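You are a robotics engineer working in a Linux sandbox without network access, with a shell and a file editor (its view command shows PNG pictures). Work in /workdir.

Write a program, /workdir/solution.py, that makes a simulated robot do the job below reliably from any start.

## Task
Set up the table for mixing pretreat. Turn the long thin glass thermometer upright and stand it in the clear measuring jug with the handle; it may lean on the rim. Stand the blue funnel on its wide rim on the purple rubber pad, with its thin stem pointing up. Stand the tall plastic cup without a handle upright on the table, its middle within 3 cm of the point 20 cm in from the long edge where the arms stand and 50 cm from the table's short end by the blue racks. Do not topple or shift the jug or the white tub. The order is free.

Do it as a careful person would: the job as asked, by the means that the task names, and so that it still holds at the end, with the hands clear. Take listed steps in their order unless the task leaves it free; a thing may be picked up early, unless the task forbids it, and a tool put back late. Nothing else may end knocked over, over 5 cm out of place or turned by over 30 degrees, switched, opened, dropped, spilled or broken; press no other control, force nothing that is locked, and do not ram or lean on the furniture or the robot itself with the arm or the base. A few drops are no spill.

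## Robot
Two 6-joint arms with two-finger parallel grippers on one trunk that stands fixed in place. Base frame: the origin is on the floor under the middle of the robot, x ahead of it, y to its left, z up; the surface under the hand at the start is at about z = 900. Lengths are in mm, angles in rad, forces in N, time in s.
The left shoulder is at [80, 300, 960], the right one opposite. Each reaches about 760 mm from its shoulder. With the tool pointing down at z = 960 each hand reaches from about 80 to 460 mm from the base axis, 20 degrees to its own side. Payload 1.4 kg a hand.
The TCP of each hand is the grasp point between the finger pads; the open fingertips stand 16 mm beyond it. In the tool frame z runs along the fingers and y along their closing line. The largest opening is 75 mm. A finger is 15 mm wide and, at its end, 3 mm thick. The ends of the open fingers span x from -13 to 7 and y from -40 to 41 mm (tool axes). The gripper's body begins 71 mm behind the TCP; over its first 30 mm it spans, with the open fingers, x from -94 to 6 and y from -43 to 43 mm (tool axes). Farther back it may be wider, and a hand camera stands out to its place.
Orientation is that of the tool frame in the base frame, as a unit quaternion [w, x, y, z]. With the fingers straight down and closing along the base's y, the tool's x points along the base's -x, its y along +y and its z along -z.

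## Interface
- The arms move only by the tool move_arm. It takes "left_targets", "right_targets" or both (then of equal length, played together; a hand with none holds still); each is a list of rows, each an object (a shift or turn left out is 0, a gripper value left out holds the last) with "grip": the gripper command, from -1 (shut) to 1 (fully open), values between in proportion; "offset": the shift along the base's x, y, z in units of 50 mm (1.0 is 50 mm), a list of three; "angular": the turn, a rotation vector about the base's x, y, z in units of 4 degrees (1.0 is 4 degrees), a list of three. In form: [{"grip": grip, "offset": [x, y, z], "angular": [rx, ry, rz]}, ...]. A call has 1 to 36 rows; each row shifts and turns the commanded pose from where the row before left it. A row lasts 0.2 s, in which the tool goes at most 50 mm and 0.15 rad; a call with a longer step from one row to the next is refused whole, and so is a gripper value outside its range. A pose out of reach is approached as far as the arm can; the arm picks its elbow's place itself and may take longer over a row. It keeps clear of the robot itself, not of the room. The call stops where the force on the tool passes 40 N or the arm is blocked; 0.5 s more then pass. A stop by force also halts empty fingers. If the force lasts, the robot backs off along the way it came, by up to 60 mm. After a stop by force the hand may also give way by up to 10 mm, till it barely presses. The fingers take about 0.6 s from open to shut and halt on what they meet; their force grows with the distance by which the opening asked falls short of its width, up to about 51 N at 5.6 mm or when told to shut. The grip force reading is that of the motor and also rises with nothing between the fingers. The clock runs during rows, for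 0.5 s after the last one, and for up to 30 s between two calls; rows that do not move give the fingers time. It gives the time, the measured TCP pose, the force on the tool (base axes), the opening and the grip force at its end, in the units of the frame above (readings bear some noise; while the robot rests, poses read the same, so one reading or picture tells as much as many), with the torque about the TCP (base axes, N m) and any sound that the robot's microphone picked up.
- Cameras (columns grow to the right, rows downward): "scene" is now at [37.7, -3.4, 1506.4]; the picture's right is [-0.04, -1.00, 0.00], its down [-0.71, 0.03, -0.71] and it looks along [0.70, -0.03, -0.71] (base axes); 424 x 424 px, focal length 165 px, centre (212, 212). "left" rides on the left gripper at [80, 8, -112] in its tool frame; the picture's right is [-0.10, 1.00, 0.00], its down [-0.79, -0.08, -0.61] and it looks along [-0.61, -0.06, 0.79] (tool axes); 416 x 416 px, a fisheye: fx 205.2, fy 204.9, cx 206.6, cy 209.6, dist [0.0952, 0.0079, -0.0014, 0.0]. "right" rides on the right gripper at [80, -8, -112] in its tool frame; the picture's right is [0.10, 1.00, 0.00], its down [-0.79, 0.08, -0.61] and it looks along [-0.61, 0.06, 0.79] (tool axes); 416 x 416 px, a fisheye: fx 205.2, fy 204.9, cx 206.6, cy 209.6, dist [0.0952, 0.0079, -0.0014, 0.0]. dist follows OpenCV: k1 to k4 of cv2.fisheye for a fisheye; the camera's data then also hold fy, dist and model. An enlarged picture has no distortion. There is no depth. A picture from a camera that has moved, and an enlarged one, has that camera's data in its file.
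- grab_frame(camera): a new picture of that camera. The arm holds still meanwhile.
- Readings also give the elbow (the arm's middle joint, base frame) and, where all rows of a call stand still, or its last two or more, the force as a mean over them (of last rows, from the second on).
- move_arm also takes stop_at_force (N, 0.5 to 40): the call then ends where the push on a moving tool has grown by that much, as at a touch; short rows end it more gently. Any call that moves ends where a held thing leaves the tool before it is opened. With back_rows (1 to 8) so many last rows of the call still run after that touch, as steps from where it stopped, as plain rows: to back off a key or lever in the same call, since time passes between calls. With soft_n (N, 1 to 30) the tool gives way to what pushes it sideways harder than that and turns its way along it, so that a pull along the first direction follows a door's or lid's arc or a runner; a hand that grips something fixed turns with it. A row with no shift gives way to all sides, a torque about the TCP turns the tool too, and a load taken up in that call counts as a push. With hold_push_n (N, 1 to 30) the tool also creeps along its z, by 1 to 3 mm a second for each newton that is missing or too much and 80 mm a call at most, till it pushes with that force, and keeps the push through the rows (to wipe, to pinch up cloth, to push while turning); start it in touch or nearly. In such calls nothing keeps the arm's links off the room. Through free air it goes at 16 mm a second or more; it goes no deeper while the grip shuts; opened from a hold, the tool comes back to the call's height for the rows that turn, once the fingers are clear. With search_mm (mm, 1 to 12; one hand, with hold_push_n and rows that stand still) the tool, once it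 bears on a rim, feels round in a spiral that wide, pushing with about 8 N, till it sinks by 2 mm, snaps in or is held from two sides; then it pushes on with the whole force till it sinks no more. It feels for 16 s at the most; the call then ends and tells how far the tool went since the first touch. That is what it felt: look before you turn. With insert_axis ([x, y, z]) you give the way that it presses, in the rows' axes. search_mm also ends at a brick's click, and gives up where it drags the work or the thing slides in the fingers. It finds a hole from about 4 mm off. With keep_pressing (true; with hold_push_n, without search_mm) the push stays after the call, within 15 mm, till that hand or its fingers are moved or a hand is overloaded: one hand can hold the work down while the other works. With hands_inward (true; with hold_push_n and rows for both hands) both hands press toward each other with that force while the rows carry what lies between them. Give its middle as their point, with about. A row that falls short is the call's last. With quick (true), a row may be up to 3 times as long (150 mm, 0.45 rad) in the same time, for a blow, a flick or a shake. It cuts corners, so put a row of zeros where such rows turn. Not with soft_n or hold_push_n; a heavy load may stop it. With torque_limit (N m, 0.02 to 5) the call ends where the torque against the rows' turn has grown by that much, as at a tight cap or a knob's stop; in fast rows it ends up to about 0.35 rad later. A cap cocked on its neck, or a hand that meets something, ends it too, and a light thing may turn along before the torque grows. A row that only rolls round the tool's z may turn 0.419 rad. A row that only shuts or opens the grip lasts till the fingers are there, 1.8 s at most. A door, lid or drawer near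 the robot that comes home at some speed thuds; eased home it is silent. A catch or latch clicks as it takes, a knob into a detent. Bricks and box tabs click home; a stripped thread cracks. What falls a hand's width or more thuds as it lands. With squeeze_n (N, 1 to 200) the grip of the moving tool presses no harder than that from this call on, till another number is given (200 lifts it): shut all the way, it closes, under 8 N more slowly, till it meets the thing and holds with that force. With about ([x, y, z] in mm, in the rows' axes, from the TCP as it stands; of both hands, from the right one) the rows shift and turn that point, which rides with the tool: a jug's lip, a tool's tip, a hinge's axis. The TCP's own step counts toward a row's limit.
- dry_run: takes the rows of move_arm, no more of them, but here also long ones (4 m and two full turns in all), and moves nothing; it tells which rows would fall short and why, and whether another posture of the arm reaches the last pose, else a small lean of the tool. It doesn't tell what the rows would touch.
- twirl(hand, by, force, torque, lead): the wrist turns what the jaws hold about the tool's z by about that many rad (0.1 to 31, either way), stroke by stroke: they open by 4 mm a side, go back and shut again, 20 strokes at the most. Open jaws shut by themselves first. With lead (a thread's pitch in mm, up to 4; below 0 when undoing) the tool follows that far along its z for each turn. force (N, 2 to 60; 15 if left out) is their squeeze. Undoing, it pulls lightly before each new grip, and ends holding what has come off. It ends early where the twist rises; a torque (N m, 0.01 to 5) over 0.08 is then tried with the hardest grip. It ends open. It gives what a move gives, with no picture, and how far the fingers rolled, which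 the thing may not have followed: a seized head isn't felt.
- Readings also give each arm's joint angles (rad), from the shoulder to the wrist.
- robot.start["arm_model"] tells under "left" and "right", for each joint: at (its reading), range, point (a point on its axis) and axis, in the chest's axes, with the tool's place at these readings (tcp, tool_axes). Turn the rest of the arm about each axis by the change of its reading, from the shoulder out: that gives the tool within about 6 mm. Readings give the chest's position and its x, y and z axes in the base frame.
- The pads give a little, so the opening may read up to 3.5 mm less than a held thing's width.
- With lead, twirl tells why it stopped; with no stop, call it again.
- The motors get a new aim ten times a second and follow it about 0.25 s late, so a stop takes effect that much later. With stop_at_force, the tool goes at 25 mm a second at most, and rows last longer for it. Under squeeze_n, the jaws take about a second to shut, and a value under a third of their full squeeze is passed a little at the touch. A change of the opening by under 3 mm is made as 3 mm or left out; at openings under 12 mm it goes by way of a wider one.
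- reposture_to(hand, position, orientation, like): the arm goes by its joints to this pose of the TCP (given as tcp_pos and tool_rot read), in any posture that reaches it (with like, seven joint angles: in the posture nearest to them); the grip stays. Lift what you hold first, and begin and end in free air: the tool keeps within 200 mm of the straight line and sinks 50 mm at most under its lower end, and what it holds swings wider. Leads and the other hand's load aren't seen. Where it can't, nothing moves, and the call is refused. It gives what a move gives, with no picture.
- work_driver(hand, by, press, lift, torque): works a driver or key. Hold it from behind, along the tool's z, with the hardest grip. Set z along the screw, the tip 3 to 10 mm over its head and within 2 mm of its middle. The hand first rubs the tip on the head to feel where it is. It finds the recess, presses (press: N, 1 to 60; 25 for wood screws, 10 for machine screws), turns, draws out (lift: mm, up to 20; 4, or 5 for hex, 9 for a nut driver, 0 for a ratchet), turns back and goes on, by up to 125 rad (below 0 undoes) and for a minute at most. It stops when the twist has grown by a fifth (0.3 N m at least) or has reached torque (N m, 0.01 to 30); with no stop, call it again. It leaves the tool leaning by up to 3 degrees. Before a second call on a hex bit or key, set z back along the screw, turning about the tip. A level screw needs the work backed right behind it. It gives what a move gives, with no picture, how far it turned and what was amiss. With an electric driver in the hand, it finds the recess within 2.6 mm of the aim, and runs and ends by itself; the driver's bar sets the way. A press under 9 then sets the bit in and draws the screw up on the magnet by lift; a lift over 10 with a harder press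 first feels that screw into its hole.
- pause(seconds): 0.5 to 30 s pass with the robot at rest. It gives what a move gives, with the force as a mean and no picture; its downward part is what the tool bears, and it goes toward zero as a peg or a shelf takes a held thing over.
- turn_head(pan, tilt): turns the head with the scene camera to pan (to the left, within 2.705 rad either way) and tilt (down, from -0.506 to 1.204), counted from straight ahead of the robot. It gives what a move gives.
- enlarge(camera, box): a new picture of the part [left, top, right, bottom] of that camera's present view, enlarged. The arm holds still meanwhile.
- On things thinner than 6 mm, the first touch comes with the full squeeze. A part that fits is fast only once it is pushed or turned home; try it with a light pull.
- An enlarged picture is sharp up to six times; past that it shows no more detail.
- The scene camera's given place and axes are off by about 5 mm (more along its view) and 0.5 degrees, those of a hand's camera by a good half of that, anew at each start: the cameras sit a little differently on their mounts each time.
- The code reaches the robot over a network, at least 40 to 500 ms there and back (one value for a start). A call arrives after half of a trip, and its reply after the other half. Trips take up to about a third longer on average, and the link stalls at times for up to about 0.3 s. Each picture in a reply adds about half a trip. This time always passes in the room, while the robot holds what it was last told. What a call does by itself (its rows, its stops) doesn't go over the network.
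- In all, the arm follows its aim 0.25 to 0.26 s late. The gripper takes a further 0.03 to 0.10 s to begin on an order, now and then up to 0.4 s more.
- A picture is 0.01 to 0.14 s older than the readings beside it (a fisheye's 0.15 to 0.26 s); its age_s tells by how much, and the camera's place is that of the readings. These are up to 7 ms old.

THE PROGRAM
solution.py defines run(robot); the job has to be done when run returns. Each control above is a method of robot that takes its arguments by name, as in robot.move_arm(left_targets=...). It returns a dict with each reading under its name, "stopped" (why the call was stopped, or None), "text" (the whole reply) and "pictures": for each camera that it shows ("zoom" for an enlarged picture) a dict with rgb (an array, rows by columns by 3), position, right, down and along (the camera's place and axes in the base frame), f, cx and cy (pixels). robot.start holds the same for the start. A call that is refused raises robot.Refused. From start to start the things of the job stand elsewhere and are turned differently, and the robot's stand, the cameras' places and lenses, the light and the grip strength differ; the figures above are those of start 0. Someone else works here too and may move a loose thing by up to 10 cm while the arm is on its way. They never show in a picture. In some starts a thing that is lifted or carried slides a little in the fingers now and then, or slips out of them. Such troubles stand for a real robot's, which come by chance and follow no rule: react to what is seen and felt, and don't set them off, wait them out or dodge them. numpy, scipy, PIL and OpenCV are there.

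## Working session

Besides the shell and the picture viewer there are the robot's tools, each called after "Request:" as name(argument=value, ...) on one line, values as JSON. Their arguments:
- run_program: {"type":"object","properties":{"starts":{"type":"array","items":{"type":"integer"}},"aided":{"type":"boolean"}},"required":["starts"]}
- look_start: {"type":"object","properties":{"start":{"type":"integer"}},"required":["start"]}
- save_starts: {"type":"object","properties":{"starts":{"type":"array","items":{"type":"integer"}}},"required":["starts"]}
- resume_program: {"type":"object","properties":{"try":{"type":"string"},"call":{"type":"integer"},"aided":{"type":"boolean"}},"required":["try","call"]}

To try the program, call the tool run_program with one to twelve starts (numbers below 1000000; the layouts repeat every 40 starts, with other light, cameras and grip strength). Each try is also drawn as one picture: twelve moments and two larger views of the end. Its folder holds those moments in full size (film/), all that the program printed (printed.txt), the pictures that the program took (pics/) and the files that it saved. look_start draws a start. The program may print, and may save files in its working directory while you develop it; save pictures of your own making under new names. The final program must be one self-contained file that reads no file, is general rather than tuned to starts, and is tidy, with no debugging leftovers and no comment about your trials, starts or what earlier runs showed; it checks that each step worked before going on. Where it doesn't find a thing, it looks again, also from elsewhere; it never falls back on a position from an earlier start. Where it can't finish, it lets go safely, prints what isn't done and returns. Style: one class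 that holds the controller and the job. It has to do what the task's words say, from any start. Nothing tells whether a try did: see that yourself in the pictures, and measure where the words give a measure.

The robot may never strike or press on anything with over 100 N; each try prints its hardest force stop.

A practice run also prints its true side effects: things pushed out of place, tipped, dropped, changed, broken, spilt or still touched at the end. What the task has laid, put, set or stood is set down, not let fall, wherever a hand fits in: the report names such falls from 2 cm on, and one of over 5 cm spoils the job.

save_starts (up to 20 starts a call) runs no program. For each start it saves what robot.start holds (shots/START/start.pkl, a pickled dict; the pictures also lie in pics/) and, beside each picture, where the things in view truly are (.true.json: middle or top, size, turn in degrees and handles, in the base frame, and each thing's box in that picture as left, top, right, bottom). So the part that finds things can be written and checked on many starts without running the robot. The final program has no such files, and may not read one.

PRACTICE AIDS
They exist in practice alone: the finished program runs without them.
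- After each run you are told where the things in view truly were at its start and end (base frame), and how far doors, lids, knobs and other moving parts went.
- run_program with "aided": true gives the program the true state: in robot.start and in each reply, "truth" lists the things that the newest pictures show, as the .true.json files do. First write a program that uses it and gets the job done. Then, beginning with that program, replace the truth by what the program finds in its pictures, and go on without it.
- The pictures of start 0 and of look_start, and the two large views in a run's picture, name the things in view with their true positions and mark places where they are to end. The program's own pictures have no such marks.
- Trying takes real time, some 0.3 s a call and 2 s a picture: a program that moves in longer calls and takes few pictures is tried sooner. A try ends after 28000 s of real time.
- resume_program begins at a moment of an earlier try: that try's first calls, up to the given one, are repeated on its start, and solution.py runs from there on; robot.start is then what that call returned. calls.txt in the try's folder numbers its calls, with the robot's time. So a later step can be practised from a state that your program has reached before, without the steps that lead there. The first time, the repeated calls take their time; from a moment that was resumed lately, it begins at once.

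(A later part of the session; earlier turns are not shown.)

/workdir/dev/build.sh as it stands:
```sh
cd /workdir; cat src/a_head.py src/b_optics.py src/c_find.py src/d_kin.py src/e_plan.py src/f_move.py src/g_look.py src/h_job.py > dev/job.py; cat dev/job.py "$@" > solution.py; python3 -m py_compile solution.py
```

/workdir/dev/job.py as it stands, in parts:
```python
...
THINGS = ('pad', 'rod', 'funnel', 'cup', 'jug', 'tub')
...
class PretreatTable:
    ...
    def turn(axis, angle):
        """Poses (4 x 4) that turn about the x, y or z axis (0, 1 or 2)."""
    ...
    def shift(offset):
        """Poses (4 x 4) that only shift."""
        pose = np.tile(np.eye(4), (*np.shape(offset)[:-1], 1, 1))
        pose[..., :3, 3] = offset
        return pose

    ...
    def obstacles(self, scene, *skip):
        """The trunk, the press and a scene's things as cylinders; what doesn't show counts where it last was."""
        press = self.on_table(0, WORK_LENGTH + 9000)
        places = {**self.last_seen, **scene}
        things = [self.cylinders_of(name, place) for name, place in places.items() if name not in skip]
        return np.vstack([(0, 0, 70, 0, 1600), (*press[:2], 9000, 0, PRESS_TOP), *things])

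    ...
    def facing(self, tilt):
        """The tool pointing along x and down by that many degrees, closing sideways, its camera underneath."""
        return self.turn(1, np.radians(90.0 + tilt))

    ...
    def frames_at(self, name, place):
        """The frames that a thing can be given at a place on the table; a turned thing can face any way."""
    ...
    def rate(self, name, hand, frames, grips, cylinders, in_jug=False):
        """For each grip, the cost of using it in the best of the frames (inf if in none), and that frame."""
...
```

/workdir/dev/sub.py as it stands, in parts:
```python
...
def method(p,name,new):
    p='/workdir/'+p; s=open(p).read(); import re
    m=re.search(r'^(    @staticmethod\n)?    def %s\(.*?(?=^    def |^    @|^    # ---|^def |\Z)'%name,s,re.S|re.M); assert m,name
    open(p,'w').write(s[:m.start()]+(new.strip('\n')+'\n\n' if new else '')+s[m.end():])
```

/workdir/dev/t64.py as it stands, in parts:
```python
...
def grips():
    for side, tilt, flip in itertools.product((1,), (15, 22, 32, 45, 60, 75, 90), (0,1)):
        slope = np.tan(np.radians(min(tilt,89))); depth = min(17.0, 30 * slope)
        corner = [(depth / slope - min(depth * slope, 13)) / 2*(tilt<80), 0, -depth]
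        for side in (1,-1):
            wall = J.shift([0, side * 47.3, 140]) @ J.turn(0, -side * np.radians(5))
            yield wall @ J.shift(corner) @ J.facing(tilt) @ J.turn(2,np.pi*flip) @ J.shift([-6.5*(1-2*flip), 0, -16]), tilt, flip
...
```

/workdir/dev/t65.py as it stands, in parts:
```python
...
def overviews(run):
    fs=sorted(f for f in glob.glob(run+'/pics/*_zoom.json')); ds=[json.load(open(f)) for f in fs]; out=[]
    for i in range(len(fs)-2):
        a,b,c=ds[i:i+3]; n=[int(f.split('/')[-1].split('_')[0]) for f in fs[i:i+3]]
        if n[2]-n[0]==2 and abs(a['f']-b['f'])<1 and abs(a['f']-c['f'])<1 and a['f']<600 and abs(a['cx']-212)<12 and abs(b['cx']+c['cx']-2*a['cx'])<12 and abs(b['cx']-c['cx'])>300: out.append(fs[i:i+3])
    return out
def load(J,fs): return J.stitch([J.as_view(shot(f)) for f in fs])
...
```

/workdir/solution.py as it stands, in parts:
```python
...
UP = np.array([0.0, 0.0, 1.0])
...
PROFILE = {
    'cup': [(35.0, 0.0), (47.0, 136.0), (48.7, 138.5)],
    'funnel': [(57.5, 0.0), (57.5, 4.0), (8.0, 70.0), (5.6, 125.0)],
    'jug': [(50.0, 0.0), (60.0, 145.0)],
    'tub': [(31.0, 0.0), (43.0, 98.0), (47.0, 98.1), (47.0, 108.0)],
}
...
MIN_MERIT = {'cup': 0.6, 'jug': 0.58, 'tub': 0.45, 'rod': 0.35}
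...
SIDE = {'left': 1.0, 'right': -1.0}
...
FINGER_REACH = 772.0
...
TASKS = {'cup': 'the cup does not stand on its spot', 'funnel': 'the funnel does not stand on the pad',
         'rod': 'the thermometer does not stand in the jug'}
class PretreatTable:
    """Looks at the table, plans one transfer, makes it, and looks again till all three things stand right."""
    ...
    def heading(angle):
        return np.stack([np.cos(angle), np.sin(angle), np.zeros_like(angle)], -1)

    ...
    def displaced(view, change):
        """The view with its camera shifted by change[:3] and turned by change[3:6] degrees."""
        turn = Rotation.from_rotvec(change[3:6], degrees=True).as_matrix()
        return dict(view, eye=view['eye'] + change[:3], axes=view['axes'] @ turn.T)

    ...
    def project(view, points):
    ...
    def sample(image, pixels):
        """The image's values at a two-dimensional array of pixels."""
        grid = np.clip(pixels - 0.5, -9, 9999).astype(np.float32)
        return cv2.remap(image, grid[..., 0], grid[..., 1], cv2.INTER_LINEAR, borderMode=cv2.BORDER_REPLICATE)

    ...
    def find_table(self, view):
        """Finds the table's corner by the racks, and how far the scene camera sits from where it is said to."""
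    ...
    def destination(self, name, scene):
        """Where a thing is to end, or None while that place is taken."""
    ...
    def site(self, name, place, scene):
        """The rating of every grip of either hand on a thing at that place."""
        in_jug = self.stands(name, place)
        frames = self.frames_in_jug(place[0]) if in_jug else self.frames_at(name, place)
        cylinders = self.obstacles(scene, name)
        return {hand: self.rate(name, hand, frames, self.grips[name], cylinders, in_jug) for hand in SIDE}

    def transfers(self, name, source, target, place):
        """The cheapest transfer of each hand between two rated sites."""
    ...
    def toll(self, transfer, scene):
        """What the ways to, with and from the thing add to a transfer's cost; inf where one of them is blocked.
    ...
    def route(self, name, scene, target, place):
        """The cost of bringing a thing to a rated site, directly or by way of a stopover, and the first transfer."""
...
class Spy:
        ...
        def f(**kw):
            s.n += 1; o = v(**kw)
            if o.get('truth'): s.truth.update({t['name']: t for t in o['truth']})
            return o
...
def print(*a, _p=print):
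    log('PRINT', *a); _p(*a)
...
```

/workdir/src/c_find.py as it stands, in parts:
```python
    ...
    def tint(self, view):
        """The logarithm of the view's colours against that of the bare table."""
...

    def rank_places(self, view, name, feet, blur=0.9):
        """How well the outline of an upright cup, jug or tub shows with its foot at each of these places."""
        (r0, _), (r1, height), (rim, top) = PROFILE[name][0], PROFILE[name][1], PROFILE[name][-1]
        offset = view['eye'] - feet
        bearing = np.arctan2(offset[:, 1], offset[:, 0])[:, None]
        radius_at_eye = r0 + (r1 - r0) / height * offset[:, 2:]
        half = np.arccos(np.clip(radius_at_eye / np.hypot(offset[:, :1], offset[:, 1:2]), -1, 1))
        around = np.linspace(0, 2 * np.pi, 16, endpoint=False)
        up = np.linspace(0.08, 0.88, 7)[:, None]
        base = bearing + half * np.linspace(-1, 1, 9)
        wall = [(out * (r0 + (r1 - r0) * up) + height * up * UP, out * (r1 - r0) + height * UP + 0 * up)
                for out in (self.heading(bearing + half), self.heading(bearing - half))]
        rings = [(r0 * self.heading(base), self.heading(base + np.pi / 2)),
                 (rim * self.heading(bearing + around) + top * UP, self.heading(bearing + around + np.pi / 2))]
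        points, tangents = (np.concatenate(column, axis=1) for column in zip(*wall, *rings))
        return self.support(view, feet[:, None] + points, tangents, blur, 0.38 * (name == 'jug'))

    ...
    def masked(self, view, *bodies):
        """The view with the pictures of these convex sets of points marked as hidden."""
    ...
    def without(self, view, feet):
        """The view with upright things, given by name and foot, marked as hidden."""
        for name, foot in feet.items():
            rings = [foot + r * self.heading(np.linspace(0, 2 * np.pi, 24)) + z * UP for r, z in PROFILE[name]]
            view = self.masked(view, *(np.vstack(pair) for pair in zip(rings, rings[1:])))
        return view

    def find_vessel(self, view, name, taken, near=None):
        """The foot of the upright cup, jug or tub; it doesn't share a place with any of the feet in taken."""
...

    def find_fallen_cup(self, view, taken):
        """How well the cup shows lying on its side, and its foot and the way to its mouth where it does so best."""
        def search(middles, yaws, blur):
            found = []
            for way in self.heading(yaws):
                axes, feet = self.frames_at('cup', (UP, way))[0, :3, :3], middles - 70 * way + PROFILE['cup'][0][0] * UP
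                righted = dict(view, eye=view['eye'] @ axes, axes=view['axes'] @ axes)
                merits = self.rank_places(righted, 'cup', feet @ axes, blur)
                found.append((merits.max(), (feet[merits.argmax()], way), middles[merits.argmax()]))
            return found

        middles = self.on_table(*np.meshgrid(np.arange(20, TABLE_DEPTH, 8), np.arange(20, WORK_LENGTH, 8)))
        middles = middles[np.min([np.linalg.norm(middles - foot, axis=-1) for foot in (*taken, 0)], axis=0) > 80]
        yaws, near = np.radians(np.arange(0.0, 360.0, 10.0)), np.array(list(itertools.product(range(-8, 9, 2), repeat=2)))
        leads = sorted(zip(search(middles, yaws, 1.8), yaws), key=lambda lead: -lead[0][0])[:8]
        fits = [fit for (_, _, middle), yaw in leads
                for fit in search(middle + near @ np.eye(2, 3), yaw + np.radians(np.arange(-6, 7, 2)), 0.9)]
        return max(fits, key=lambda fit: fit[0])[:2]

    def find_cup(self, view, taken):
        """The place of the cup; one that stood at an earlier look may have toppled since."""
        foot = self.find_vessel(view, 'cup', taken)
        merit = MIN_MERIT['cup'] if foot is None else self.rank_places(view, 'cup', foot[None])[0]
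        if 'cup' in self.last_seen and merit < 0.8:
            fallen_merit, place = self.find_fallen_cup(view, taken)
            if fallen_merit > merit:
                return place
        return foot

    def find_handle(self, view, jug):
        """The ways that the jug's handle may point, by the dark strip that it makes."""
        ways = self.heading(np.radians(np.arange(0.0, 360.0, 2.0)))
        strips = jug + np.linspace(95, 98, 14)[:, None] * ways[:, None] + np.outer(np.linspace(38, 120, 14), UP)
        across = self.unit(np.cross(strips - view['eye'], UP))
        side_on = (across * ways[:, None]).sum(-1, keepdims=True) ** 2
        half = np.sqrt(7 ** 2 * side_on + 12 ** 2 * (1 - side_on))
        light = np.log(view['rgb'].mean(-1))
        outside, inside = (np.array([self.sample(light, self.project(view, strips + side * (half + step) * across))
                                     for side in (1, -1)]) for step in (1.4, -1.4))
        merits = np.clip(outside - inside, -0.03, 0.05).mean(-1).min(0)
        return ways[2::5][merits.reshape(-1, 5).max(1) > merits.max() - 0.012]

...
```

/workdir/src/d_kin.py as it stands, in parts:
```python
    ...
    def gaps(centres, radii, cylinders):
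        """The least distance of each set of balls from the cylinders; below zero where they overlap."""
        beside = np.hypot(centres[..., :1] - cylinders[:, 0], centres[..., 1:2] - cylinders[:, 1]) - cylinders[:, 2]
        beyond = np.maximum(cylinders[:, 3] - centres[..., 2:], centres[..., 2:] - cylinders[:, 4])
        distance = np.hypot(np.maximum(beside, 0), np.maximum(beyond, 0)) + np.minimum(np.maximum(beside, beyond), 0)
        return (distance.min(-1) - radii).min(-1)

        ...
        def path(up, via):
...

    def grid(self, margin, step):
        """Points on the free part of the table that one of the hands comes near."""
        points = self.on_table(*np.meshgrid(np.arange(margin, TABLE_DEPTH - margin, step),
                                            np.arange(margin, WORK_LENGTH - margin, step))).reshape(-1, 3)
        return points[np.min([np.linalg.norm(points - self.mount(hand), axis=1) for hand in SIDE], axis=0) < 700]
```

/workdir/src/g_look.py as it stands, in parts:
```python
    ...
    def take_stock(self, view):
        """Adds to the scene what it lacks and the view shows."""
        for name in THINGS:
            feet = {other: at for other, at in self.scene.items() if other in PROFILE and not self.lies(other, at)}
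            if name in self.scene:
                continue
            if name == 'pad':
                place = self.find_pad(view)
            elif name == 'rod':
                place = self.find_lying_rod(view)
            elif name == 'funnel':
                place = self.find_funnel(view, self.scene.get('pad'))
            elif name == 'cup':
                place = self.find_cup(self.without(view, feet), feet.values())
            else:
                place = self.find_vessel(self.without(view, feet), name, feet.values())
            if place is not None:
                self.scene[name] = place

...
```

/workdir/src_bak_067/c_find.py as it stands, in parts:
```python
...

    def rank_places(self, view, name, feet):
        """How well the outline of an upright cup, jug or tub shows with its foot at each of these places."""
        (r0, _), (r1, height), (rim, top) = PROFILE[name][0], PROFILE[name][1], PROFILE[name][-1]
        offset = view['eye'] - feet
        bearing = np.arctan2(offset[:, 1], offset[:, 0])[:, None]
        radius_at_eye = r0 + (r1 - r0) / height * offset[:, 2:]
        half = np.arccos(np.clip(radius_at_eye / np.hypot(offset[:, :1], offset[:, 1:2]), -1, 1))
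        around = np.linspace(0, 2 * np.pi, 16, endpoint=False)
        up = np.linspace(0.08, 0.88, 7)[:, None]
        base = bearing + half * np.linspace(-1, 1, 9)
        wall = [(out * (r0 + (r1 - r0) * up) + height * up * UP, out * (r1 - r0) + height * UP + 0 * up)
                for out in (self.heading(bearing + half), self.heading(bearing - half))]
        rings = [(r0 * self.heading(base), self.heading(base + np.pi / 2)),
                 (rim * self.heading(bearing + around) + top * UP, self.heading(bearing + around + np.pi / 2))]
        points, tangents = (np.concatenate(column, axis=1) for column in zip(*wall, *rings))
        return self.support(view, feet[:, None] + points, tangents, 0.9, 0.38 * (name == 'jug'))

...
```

View /workdir/dev/v.png

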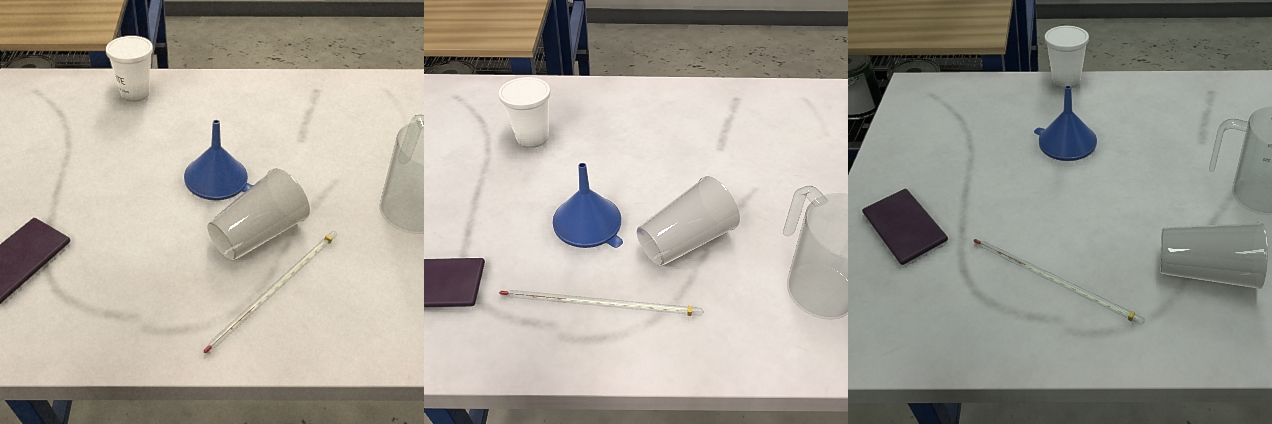

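```bash
cd /workdir; export OMP_NUM_THREADS=1; cp clean_067.py solution.py; cat > dev/t66.py <<'EOF'
from t65 import *
import pickle
J0=PretreatTable.__new__(PretreatTable); J0.grips={}; J0.grip_costs={}
for n in ('cup','funnel','rod'): J0.grips[n],J0.grip_costs[n]=map(np.array,zip(*getattr(J0,n+'_grips')()))
for s in (0,8):
    run='runs/074_start%d'%s; J=J0; J.find_table(load(J,overviews(run)[0])); J.scene=pickle.load(open(run+'/surveys.pkl','rb'))[-1][2]
    J.play={h:np.zeros(6) for h in SIDE}; J.last_seen={}; J.handle=None; J.laid={n:[] for n in TASKS}; J.mistrust={(n,h):np.zeros(len(J.grips[n])) for n in J.grips for h in SIDE}
    src=J.site('cup',J.scene['cup'],J.scene); print(s,{h:src[h][0] for h in SIDE}); d=J.destination('cup',J.scene); print(d)
    for t in J.transfers('cup',src,J.site('cup',d,J.scene),d): print(t['hand'],t['cost'],J.toll(t,J.scene))
    print(J.route('cup',J.scene,J.site('cup',d,J.scene),d)[0])
EOF
PYTHONPATH=dev python3 dev/t66.py
```

```text
Traceback (most recent call last):
  File "/workdir/dev/t66.py", line 1, in <module>
    from t65 import *
  File "/workdir/dev/t65.py", line 2, in <module>
    from job import *
  File "/workdir/dev/job.py", line 7, in <module>
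    import cv2
ModuleNotFoundError: No module named 'cv2'
```

```bash
cd /workdir; export OMP_NUM_THREADS=1; python3 dev/t66.py
```

```text
0 {'left': array([inf, inf, inf, inf, inf, inf, inf, inf, inf, inf, inf, inf, inf, inf, inf, inf, inf, inf]), 'right': array([inf, inf, inf, inf, inf, inf, inf, inf, inf, inf, inf, inf, inf, inf, inf, inf, inf, inf])}
[501.69  -0.96 900.  ]
inf
8 {'left': array([inf, inf, inf, inf, inf, inf, inf, inf, inf, inf, inf, inf, inf, inf, inf, inf, inf, inf]), 'right': array([inf, inf, inf, inf, inf, inf, inf, inf, inf, inf, inf, inf, inf, inf, inf, inf, inf, inf])}
[495.96   1.41 900.  ]
inf
```

```bash
cd /workdir; export OMP_NUM_THREADS=1; cat >> dev/t66.py <<'EOF'
    def grips(flip,tilts):
        for side, tilt in itertools.product((1,-1), tilts):
            slope = np.tan(np.radians(tilt)); depth = min(17.0, 30 * slope)
            corner = [(depth / slope - min(depth * slope, 13)) / 2, 0, -depth]
            wall = J.shift([0, side * 47.3, 140]) @ J.turn(0, -side * np.radians(5))
            yield wall @ J.shift(corner) @ J.facing(tilt) @ J.shift([0, 0, -16]) @ (J.turn(2,np.pi) @ J.shift([6.5,0,0]) if flip else J.shift([-6.5,0,0]))
    for flip in (0,1):
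        G=np.array(list(grips(flip,(15,22,32,45,60))))
        for skip in ((),('funnel',),('jug',),THINGS):
            print(s,flip,skip[:2],[J.rate('cup',h,J.frames_at('cup',J.scene['cup']),G,J.obstacles(J.scene,'cup',*skip))[0].reshape(2,-1).min(0).round(1).tolist() for h in SIDE])
EOF
python3 dev/t66.py | grep "^[08] [01]"
```

```text
0 0 () [[inf, inf, inf, inf, inf], [inf, inf, inf, inf, inf]]
0 0 ('funnel',) [[inf, inf, inf, inf, inf], [inf, inf, inf, inf, inf]]
0 0 ('jug',) [[inf, inf, inf, inf, inf], [0.4, 0.7, 1.2, 4.6, inf]]
0 0 ('pad', 'rod') [[inf, inf, inf, inf, inf], [0.4, 0.7, 1.2, 4.6, inf]]
0 1 () [[inf, inf, inf, inf, inf], [inf, inf, inf, inf, inf]]
0 1 ('funnel',) [[inf, inf, inf, inf, inf], [inf, inf, inf, inf, inf]]
0 1 ('jug',) [[inf, inf, inf, inf, inf], [0.9, 1.2, 2.1, inf, inf]]
0 1 ('pad', 'rod') [[inf, inf, inf, inf, inf], [0.9, 1.1, 1.6, inf, inf]]
8 0 () [[inf, inf, inf, inf, inf], [inf, inf, inf, inf, inf]]
8 0 ('funnel',) [[inf, inf, inf, inf, inf], [inf, inf, inf, inf, inf]]
8 0 ('jug',) [[inf, inf, inf, inf, inf], [0.4, 0.7, 1.0, 4.3, inf]]
8 0 ('pad', 'rod') [[inf, inf, inf, inf, inf], [0.4, 0.7, 1.0, 4.3, inf]]
8 1 () [[inf, inf, inf, inf, inf], [inf, inf, inf, inf, inf]]
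8 1 ('funnel',) [[inf, inf, inf, inf, inf], [inf, inf, inf, inf, inf]]
8 1 ('jug',) [[inf, inf, inf, inf, inf], [0.9, 1.1, 1.6, inf, inf]]
8 1 ('pad', 'rod') [[inf, inf, inf, inf, inf], [0.9, 1.1, 1.6, inf, inf]]
```

```bash
cd /workdir; export OMP_NUM_THREADS=1; cat > /tmp/ed4.py <<'EOF'
import sys,re; sys.path.insert(0,'dev'); from sub import *
s=open('src/c_find.py').read(); a=s.index("    def find_cup("); b=s.index("    def find_handle("); open('src/c_find.py','w').write(s[:a]+s[b:])
sub('src/g_look.py',"""            elif name == 'cup':
                place = self.find_cup(self.without(view, feet), feet.values())
""","")
method('src/c_find.py','find_fallen_cup','''    def find_fallen_cup(self, view):
        """How well the cup shows lying on its side, and its foot and the way to its mouth where it does so best."""
        def best(middles, yaw, blur):
            way = self.heading(yaw)
            axes, feet = self.frames_at('cup', (UP, way))[0, :3, :3], middles - 70 * way + PROFILE['cup'][0][0] * UP
            righted = dict(view, eye=view['eye'] @ axes, axes=view['axes'] @ axes)
            merits = self.rank_places(righted, 'cup', feet @ axes, blur)
            return merits.max(), (feet[merits.argmax()], way), middles[merits.argmax()], yaw

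        middles = self.grid(20, 8, FINGER_REACH)
        middles = middles[self.gaps(middles[:, None], 0, self.obstacles(self.scene, 'cup', 'rod', 'pad', 'jug')) > 0]
        leads = sorted((best(middles, yaw, 1.8) for yaw in np.radians(np.arange(0, 360, 10))), key=lambda lead: lead[0])
        around = np.array(list(itertools.product(range(-8, 9, 2), range(-8, 9, 2), [0])))
        return max((best(middle + around, yaw + turn, 0.9) for _, _, middle, yaw in leads[-8:]
                    for turn in np.radians(np.arange(-6, 7, 2))), key=lambda fit: fit[0])[:2]
''')
sub('src/d_kin.py',"def grid(self, margin, step):","def grid(self, margin, step, reach=700):")
sub('src/d_kin.py',"for hand in SIDE], axis=0) < 700]","for hand in SIDE], axis=0) < reach]")
EOF
python3 /tmp/ed4.py; sh dev/build.sh; cp clean_067.py solution.py
cat > dev/t67.py <<'EOF'
from t65 import *
import pickle
from multiprocessing import Pool
def samples(run):
    O=overviews(run); S=pickle.load(open(run+'/surveys.pkl','rb')); J=PretreatTable.__new__(PretreatTable); J.find_table(load(J,O[0])); J.handle=None; J.last_seen={}
    calls=[l.split() for l in open(run+'/calls.txt')]; zooms=[int(c[0]) for c in calls if c[3]=='enlarge']; files=sorted(glob.glob(run+'/pics/*_zoom.json'),key=lambda f:int(f.split('/')[-1].split('_')[0])); at=dict(zip(zooms,files))
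    for n,truth,scene in sorted(S,key=lambda s:s[0]):
        fs=[at[k] for k in (n+1,n+2,n+3)]; yield J,J.displaced(load(J,fs),J.head_error),truth,scene,n
def mask(J,v,scene):
    v=J.without(v,{n:scene[n] for n in ('funnel','jug','tub') if n in scene})
    if 'pad' in scene:
        p,w=scene['pad']; c=np.cross(w,UP); v=J.masked(v,np.array([p+a*75*w+b*42.5*c-z*UP for a in(1,-1) for b in (1,-1) for z in (0,12)]))
    return v
def one(run):
    o=[]
    for J,v,t,scene,n in samples(run):
        J.scene={k:p for k,p in scene.items() if k!='cup'}; w=mask(J,v,scene); lying=t['tilt']>45
        keep=MIN_MERIT['cup']; MIN_MERIT['cup']=-1; f={k:scene[k] for k in ('funnel',) if k in scene}; u=J.without(v,f); up=J.find_vessel(u,'cup',f.values()); MIN_MERIT['cup']=keep; mu=J.rank_places(u,'cup',up[None])[0]
        if not lying: w=J.without(w,{'cup':up})
        m,pl=J.find_fallen_cup(w); err=np.linalg.norm((pl[0]+70*pl[1]-t['centre'])[:2])
        if lying: o.append('%s #%d LYING up %.2f fallen %.2f err %.0f yaw %.0f'%(run[5:],n,mu,m,err,np.degrees(np.arctan2(pl[1][1],pl[1][0]))))
        else: o.append('neg %.2f %.0f %.0f'%(m,*(pl[0]+70*pl[1])[:2]))
    return o
if __name__=='__main__':
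    with Pool(2) as p: R=sum(p.map(one,sorted(sum((glob.glob('runs/%s_*'%a) for a in sys.argv[1:]),[])),1),[])
    print('\n'.join(r for r in R if 'LYING' in r)); N=sorted((r for r in R if 'neg' in r),reverse=True); print(len(N),N[:8])
EOF
time python3 dev/t67.py 073 074
```

```text
073_start1 #50 LYING up 0.41 fallen 0.86 err 7 yaw -106
073_start1 #105 LYING up 0.38 fallen 0.69 err 10 yaw 90
073_start1 #163 LYING up 0.39 fallen 0.81 err 11 yaw -76
073_start4 #50 LYING up 0.43 fallen 0.85 err 4 yaw 110
073_start4 #103 LYING up 0.43 fallen 0.76 err 5 yaw -64
074_start0 #90 LYING up 0.45 fallen 0.68 err 1 yaw -52
074_start15 #112 LYING up 0.57 fallen 0.64 err 1 yaw 44
074_start15 #150 LYING up 0.57 fallen 0.58 err 2 yaw -100
074_start8 #92 LYING up 0.43 fallen 0.63 err 5 yaw -54
27 ['neg 0.64 710 -345', 'neg 0.64 710 -345', 'neg 0.63 710 -345', 'neg 0.63 710 -345', 'neg 0.63 710 -345', 'neg 0.63 710 -345', 'neg 0.63 710 -345', 'neg 0.61 703 310']
real	1m0.420s
user	1m46.421s
sys	0m4.248s
```

```bash
cd /workdir; export OMP_NUM_THREADS=1; cat > /tmp/ed5.py <<'EOF'
import sys,re; sys.path.insert(0,'dev'); from sub import *
sub('src/c_find.py',"def rank_places(self, view, name, feet, blur=0.9):","def rank_places(self, view, name, feet):")
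sub('src/c_find.py',"tangents, blur, 0.38 * (name == 'jug'))","tangents, 0.9, 0.38 * (name == 'jug'))")
method('src/c_find.py','find_fallen_cup','''    def find_fallen_cup(self, view):
        """The foot of the cup and the way to its mouth, where it lies on its side as a grey patch on the table."""
        shade, radius = self.tint(view).mean(-1), PROFILE['cup'][0][0]
        grey = ((shade < -0.07) & (shade > -0.9) & ~view['hidden']).astype(np.float32)
        spots = self.grid(10, 3, FINGER_REACH) + radius * UP
        cover = self.sample(cv2.GaussianBlur(grey, (0, 0), view['focal'][0] / 45), self.project(view, spots[:, None]))
        middles, best = spots[np.argsort(-cover[:, 0])[:2500]], (-1, None)
        for way in self.heading(np.radians(np.arange(0.0, 360.0, 3.0))):
            axes, feet = self.frames_at('cup', (UP, way))[0, :3, :3], middles - 70 * way
            merits = self.rank_places(dict(view, eye=view['eye'] @ axes, axes=view['axes'] @ axes), 'cup', feet @ axes)
            if merits.max() > best[0]:
                best = merits.max(), (feet[merits.argmax()], way)
        return best
''')
EOF
python3 /tmp/ed5.py; sh dev/build.sh; cp clean_067.py solution.py; time python3 dev/t67.py 073 074 2>&1 | tail -12
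```

```text
Traceback (most recent call last):
  File "/workdir/dev/t67.py", line 25, in <module>
    with Pool(2) as p: R=sum(p.map(one,sorted(sum((glob.glob('runs/%s_*'%a) for a in sys.argv[1:]),[])),1),[])
                             ~~~~~^^^^^^^^^^^^^^^^^^^^^^^^^^^^^^^^^^^^^^^^^^^^^^^^^^^^^^^^^^^^^^^^^^^^^^^^
cv2.error: OpenCV(4.12.0) /io/opencv/modules/imgproc/src/imgwarp.cpp:1713: error: (-215:Assertion failed) dst.cols < SHRT_MAX && dst.rows < SHRT_MAX && src.cols < SHRT_MAX && src.rows < SHRT_MAX in function 'remap'

real	0m2.181s
user	0m3.499s
sys	0m0.412s
```

```bash
cd /workdir; export OMP_NUM_THREADS=1; cat > /tmp/ed6.py <<'EOF'
import sys,re; sys.path.insert(0,'dev'); from sub import *
method('src/c_find.py','find_fallen_cup','''    def find_fallen_cup(self, view):
        """The foot of the cup and the way to its mouth, where it lies on its side as a grey patch on the table."""
        shade = self.tint(view).mean(-1)
        grey = cv2.GaussianBlur(1.0 * ((shade < -0.07) & (shade > -0.9) & ~view['hidden']), (0, 0), view['focal'][0] / 45)
        spots = self.grid(10, 4, FINGER_REACH) + PROFILE['cup'][0][0] * UP
        middles, best = spots[self.sample(grey, self.project(view, spots[:, None]))[:, 0] > 0.7], (-1, None)
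        self.count = len(middles)
        for way in self.heading(np.radians(np.arange(0.0, 360.0, 3.0))) if len(middles) else ():
            axes, feet = self.frames_at('cup', (UP, way))[0, :3, :3], middles - 70 * way
            merits = self.rank_places(dict(view, eye=view['eye'] @ axes, axes=view['axes'] @ axes), 'cup', feet @ axes)
            if merits.max() > best[0]:
                best = merits.max(), (feet[merits.argmax()], way)
        return best
''')
EOF
python3 /tmp/ed6.py; sh dev/build.sh; cp clean_067.py solution.py; sed -i "s/m,pl=J.find_fallen_cup(w); /m,pl=J.find_fallen_cup(w); pl=pl or (0*UP,UP); /; s/yaw %.0f'%(run\[5:\],n,mu,m,err,/n%d yaw %.0f'%(run[5:],n,mu,m,err,J.count,/" dev/t67.py; time python3 dev/t67.py 073 074 2>&1 | tail -12
```

```text
073_start1 #50 LYING up 0.41 fallen 0.83 err 7 n3773 yaw -105
073_start1 #105 LYING up 0.38 fallen 0.59 err 8 n3440 yaw 90
073_start1 #163 LYING up 0.39 fallen 0.76 err 11 n3701 yaw -75
073_start4 #50 LYING up 0.43 fallen 0.83 err 7 n4702 yaw 111
073_start4 #103 LYING up 0.43 fallen 0.71 err 2 n5620 yaw -60
074_start0 #90 LYING up 0.45 fallen 0.66 err 1 n6155 yaw -54
074_start15 #112 LYING up 0.57 fallen 0.60 err 2 n5222 yaw 45
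074_start15 #150 LYING up 0.57 fallen 0.51 err 20 n6424 yaw 69
074_start8 #92 LYING up 0.43 fallen 0.59 err 5 n3905 yaw -57
27 ['neg 0.49 328 -321', 'neg 0.48 469 -436', 'neg 0.46 669 216', 'neg 0.44 665 216', 'neg 0.44 665 216', 'neg 0.43 665 216', 'neg 0.43 607 125', 'neg 0.43 531 317']
real	1m33.774s
user	3m1.438s
sys	0m3.084s
```

```bash
cd /workdir && ls && cmp solution.py clean_067.py && echo same && wc -l src/*.py && diff -r src src_bak_067 | head -400
```

```text
__pycache__
clean_035.py
clean_040.py
clean_042.py
clean_051.py
clean_053.py
clean_058.py
clean_067.py
dev
m.png
pics
runs
sheet0.png
sheet1.png
sheet2.png
sheet3.png
shots
solution.py
src
src_bak_017
src_bak_029
src_bak_032
src_bak_033
src_bak_035
src_bak_036
src_bak_040
src_bak_042
src_bak_048
src_bak_051
src_bak_053
src_bak_058
src_bak_067
start0
tab.py
same
   107 src/a_head.py
   176 src/b_optics.py
   255 src/c_find.py
   233 src/d_kin.py
   368 src/e_plan.py
   139 src/f_move.py
   315 src/g_look.py
   377 src/h_job.py
  1970 total
diff -r src/a_head.py src_bak_067/a_head.py
35d34
< CUP_TAPER = np.radians(5.6)     # by which the axis of a cup on its side rises toward the mouth
diff -r src/b_optics.py src_bak_067/b_optics.py
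101,104d100
<     def outline_in(self, name, frame, view):
<         """The outline that a turned thing in that frame shows to a camera, in the thing's own axes."""
<         return self.outline(name, np.zeros(3), self.apply(np.linalg.inv(frame), view['eye'][None])[0], 3)
< 
diff -r src/c_find.py src_bak_067/c_find.py
131,144d130
<     def find_fallen_cup(self, view):
<         """The foot of the cup and the way to its mouth, where it lies on its side as a grey patch on the table."""
<         shade = self.tint(view).mean(-1)
<         grey = cv2.GaussianBlur(1.0 * ((shade < -0.07) & (shade > -0.9) & ~view['hidden']), (0, 0), view['focal'][0] / 45)
<         spots = self.grid(10, 4, FINGER_REACH) + PROFILE['cup'][0][0] * UP
<         middles, best = spots[self.sample(grey, self.project(view, spots[:, None]))[:, 0] > 0.7], (-1, None)
<         self.count = len(middles)
<         for way in self.heading(np.radians(np.arange(0.0, 360.0, 3.0))) if len(middles) else ():
<             axes, feet = self.frames_at('cup', (UP, way))[0, :3, :3], middles - 70 * way
<             merits = self.rank_places(dict(view, eye=view['eye'] @ axes, axes=view['axes'] @ axes), 'cup', feet @ axes)
<             if merits.max() > best[0]:
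<                 best = merits.max(), (feet[merits.argmax()], way)
<         return best
< 
diff -r src/d_kin.py src_bak_067/d_kin.py
92,94d91
<         if self.lies(name, place):
<             return np.array([(*(place[0] + k * place[1] + side * np.cross(place[1], UP))[:2], 28, 0, TABLE_Z + 100)
<                              for k in (15, 50, 85, 120) for side in (-24, 24)])
228c225
<     def grid(self, margin, step, reach=700):
---
>     def grid(self, margin, step):
232c229
<         return points[np.min([np.linalg.norm(points - self.mount(hand), axis=1) for hand in SIDE], axis=0) < reach]
---
>         return points[np.min([np.linalg.norm(points - self.mount(hand), axis=1) for hand in SIDE], axis=0) < 700]
diff -r src/e_plan.py src_bak_067/e_plan.py
41,43d40
<         if not isinstance(place, tuple):
<             return self.shift(place) @ self.turn(2, np.radians(np.arange(-120.0, 121.0, 5.0)))
<         frame = self.shift(place[0]) @ self.turn(2, np.arctan2(place[1][1], place[1][0]))
45,46c42,43
<             return frame[None]
<         return frame @ self.turn(1, np.pi / 2 - CUP_TAPER) @ self.turn(2, np.radians(np.arange(0.0, 360.0, 7.5)))
---
>             return (self.shift(place[0]) @ self.turn(2, np.arctan2(place[1][1], place[1][0])))[None]
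>         return self.shift(place) @ self.turn(2, np.radians(np.arange(-120.0, 121.0, 5.0)))
54c51
<     def approach(self, name, hand, pose, grip):
---
>     def approach(self, name, hand, pose):
57c54
<             return pose @ self.shift(28 * grip[..., 2, :3] - 14 * UP)
---
>             return self.shift(28 * UP) @ pose @ self.shift([0, 0, -14])
71c68
<         return at, self.approach(name, hand, at, grips), self.lifted(name, hand, at)
---
>         return at, self.approach(name, hand, at), self.lifted(name, hand, at)
89,90d85
<         if name == 'cup':                       # no finger fits under one that lies
<             usable &= poses[..., 2, 3] > TABLE_Z + 40
98c93
<     # A place is a foot on the table; for the thermometer, the pad and a cup on its side it is a point and a direction.
---
>     # A place is a foot on the table; for the thermometer and the pad it is a point and a direction.
129c124
<                      + 0.3 * np.linalg.norm(p - self.origin(scene[name])) for p in places]
---
>                      + 0.3 * np.linalg.norm(p - scene[name]) for p in places]
143,151d137
<     @staticmethod
<     def lies(name, place):
<         """Whether this is the cup, and on its side."""
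<         return name == 'cup' and isinstance(place, tuple)
< 
<     @staticmethod
<     def origin(place):
<         return place[0] if isinstance(place, tuple) else place
< 
180c166
<         if name == 'rod' or self.lies(name, scene[name]):
---
>         if name == 'rod':
284c270
<             q = self.joints_for(hand, np.concatenate([poses, self.approach('rod', hand, poses[-1:], grip)]))
---
>             q = self.joints_for(hand, np.concatenate([poses, self.approach('rod', hand, poses[-1:])]))
314,318d299
<     def far_ones(self, names, margin):
<         """Those of these things that stand too far off for a sure grip, by more than the margin."""
<         return tuple(name for name in names if name in FAR and not self.lies(name, self.scene[name])
<                      and self.remoteness(self.scene[name])[0] > FAR[name] + margin)
< 
320,321c301,302
<         """A sweep for one of these things that stands too far off, or None."""
<         for name in self.far_ones(names, 0):
---
>         """A sweep for one of these things that stands too far off for a sure grip, or None."""
>         for name in names:
323c304
<             sweep = self.best_sweep(name, hand, (1, -1)) if distance < self.sweep_limit[name] else None
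---
>             sweep = self.best_sweep(name, hand, (1, -1)) if FAR[name] < distance < self.sweep_limit[name] else None
diff -r src/g_look.py src_bak_067/g_look.py
72,73c72,73
<     def sight_turned(self, hand, name, doubt):
<         """From the hand camera's view of the cup or funnel: the play of the joints and its place, or None.
---
>     def sight_upright(self, hand, name, doubt):
>         """From the hand camera's view of the cup or funnel: the play of the joints and its foot, or None.
77,78c77
<         view, place = self.hand_view(hand), self.scene[name]
<         frame, foot = self.frames_at(name, place)[0], self.origin(place)
---
>         view, foot = self.hand_view(hand), self.scene[name]
81,82c80,82
<         def placed(x):
<             return self.as_read(hand, x[..., :6]) @ self.shift(x[..., 6:] @ np.eye(2, 3)) @ frame
---
>         def outline(x):
>             eye = self.apply(np.linalg.inv(self.as_read(hand, x[:6])), view['eye'][None])[0]
>             return self.outline(name, foot, eye - np.append(x[6:], 0), 3)
85,86c85,87
<             thing = self.moved(placed(x), *self.outline_in(name, placed(held), view))
<             return [thing] + [self.moved(self.as_read(hand, x[..., :6]), *edge) for edge in edges]
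---
>             back = self.as_read(hand, x[..., :6])
>             thing = self.moved(back @ self.shift(x[..., 6:] @ np.eye(2, 3)), *outline(held))
>             return [thing] + [self.moved(back, *edge) for edge in edges]
93c94
<         faint = any(np.linalg.norm(foot - missed) < 15 for missed in self.missed[name])
---
>         faint = any(np.linalg.norm(foot - place) < 15 for place in self.missed[name])
95,96c96
<             foot = foot + np.append(x[6:], 0)
<             return self.strayed(hand, x[:6]), (foot, place[1]) if self.lies(name, place) else foot
---
>             return self.strayed(hand, x[:6]), foot + np.append(x[6:], 0)
133c133
<             return self.outline_in(name, frame(x), view)
---
>             return self.outline(name, np.zeros(3), self.apply(np.linalg.inv(frame(x)), view['eye'][None])[0], 3)
257c257
<             feet = {other: at for other, at in self.scene.items() if other in PROFILE and not self.lies(other, at)}
---
>             feet = {other: foot for other, foot in self.scene.items() if other in PROFILE}
308c308
<         if place is None or self.lies(name, place):
---
>         if place is None:
diff -r src/h_job.py src_bak_067/h_job.py
21c21
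<         sight = self.sight_rod(hand, doubt) if name == 'rod' else self.sight_turned(hand, name, doubt)
---
>         sight = self.sight_rod(hand, doubt) if name == 'rod' else self.sight_upright(hand, name, doubt)
25c25
<         return self.origin(self.scene[name])
---
>         return self.scene[name][0] if name == 'rod' else self.scene[name]
48c48
<                 waiting = self.approach(name, hand, transfer['from'] @ transfer['grip'], transfer['grip'])
---
>                 waiting = self.approach(name, hand, transfer['from'] @ transfer['grip'])
53c53
<             waiting = self.approach(name, hand, pose, transfer['grip'])
---
>             waiting = self.approach(name, hand, pose)
145,146c145
<             askew = np.linalg.norm(np.cross(thing[:3, 2], frame[:3, 2]))
<             pose = self.shift(frame[:3, 3] + radius * askew * UP - thing[:3, 3]) @ pose
---
>             pose = self.shift(frame[:3, 3] + radius * np.hypot(*thing[:2, 2]) * UP - thing[:3, 3]) @ pose
170c169
<         self.settle(hand, self.approach(name, hand, self.true_pose(hand), transfer['grip']), 6.0, 2)
---
>         self.settle(hand, self.approach(name, hand, self.true_pose(hand)), 6.0, 2)
340c339
<         far = self.far_ones(names, 10)
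---
>         far = tuple(name for name in names if name in FAR and self.remoteness(self.scene[name])[0] > FAR[name] + 10)
```

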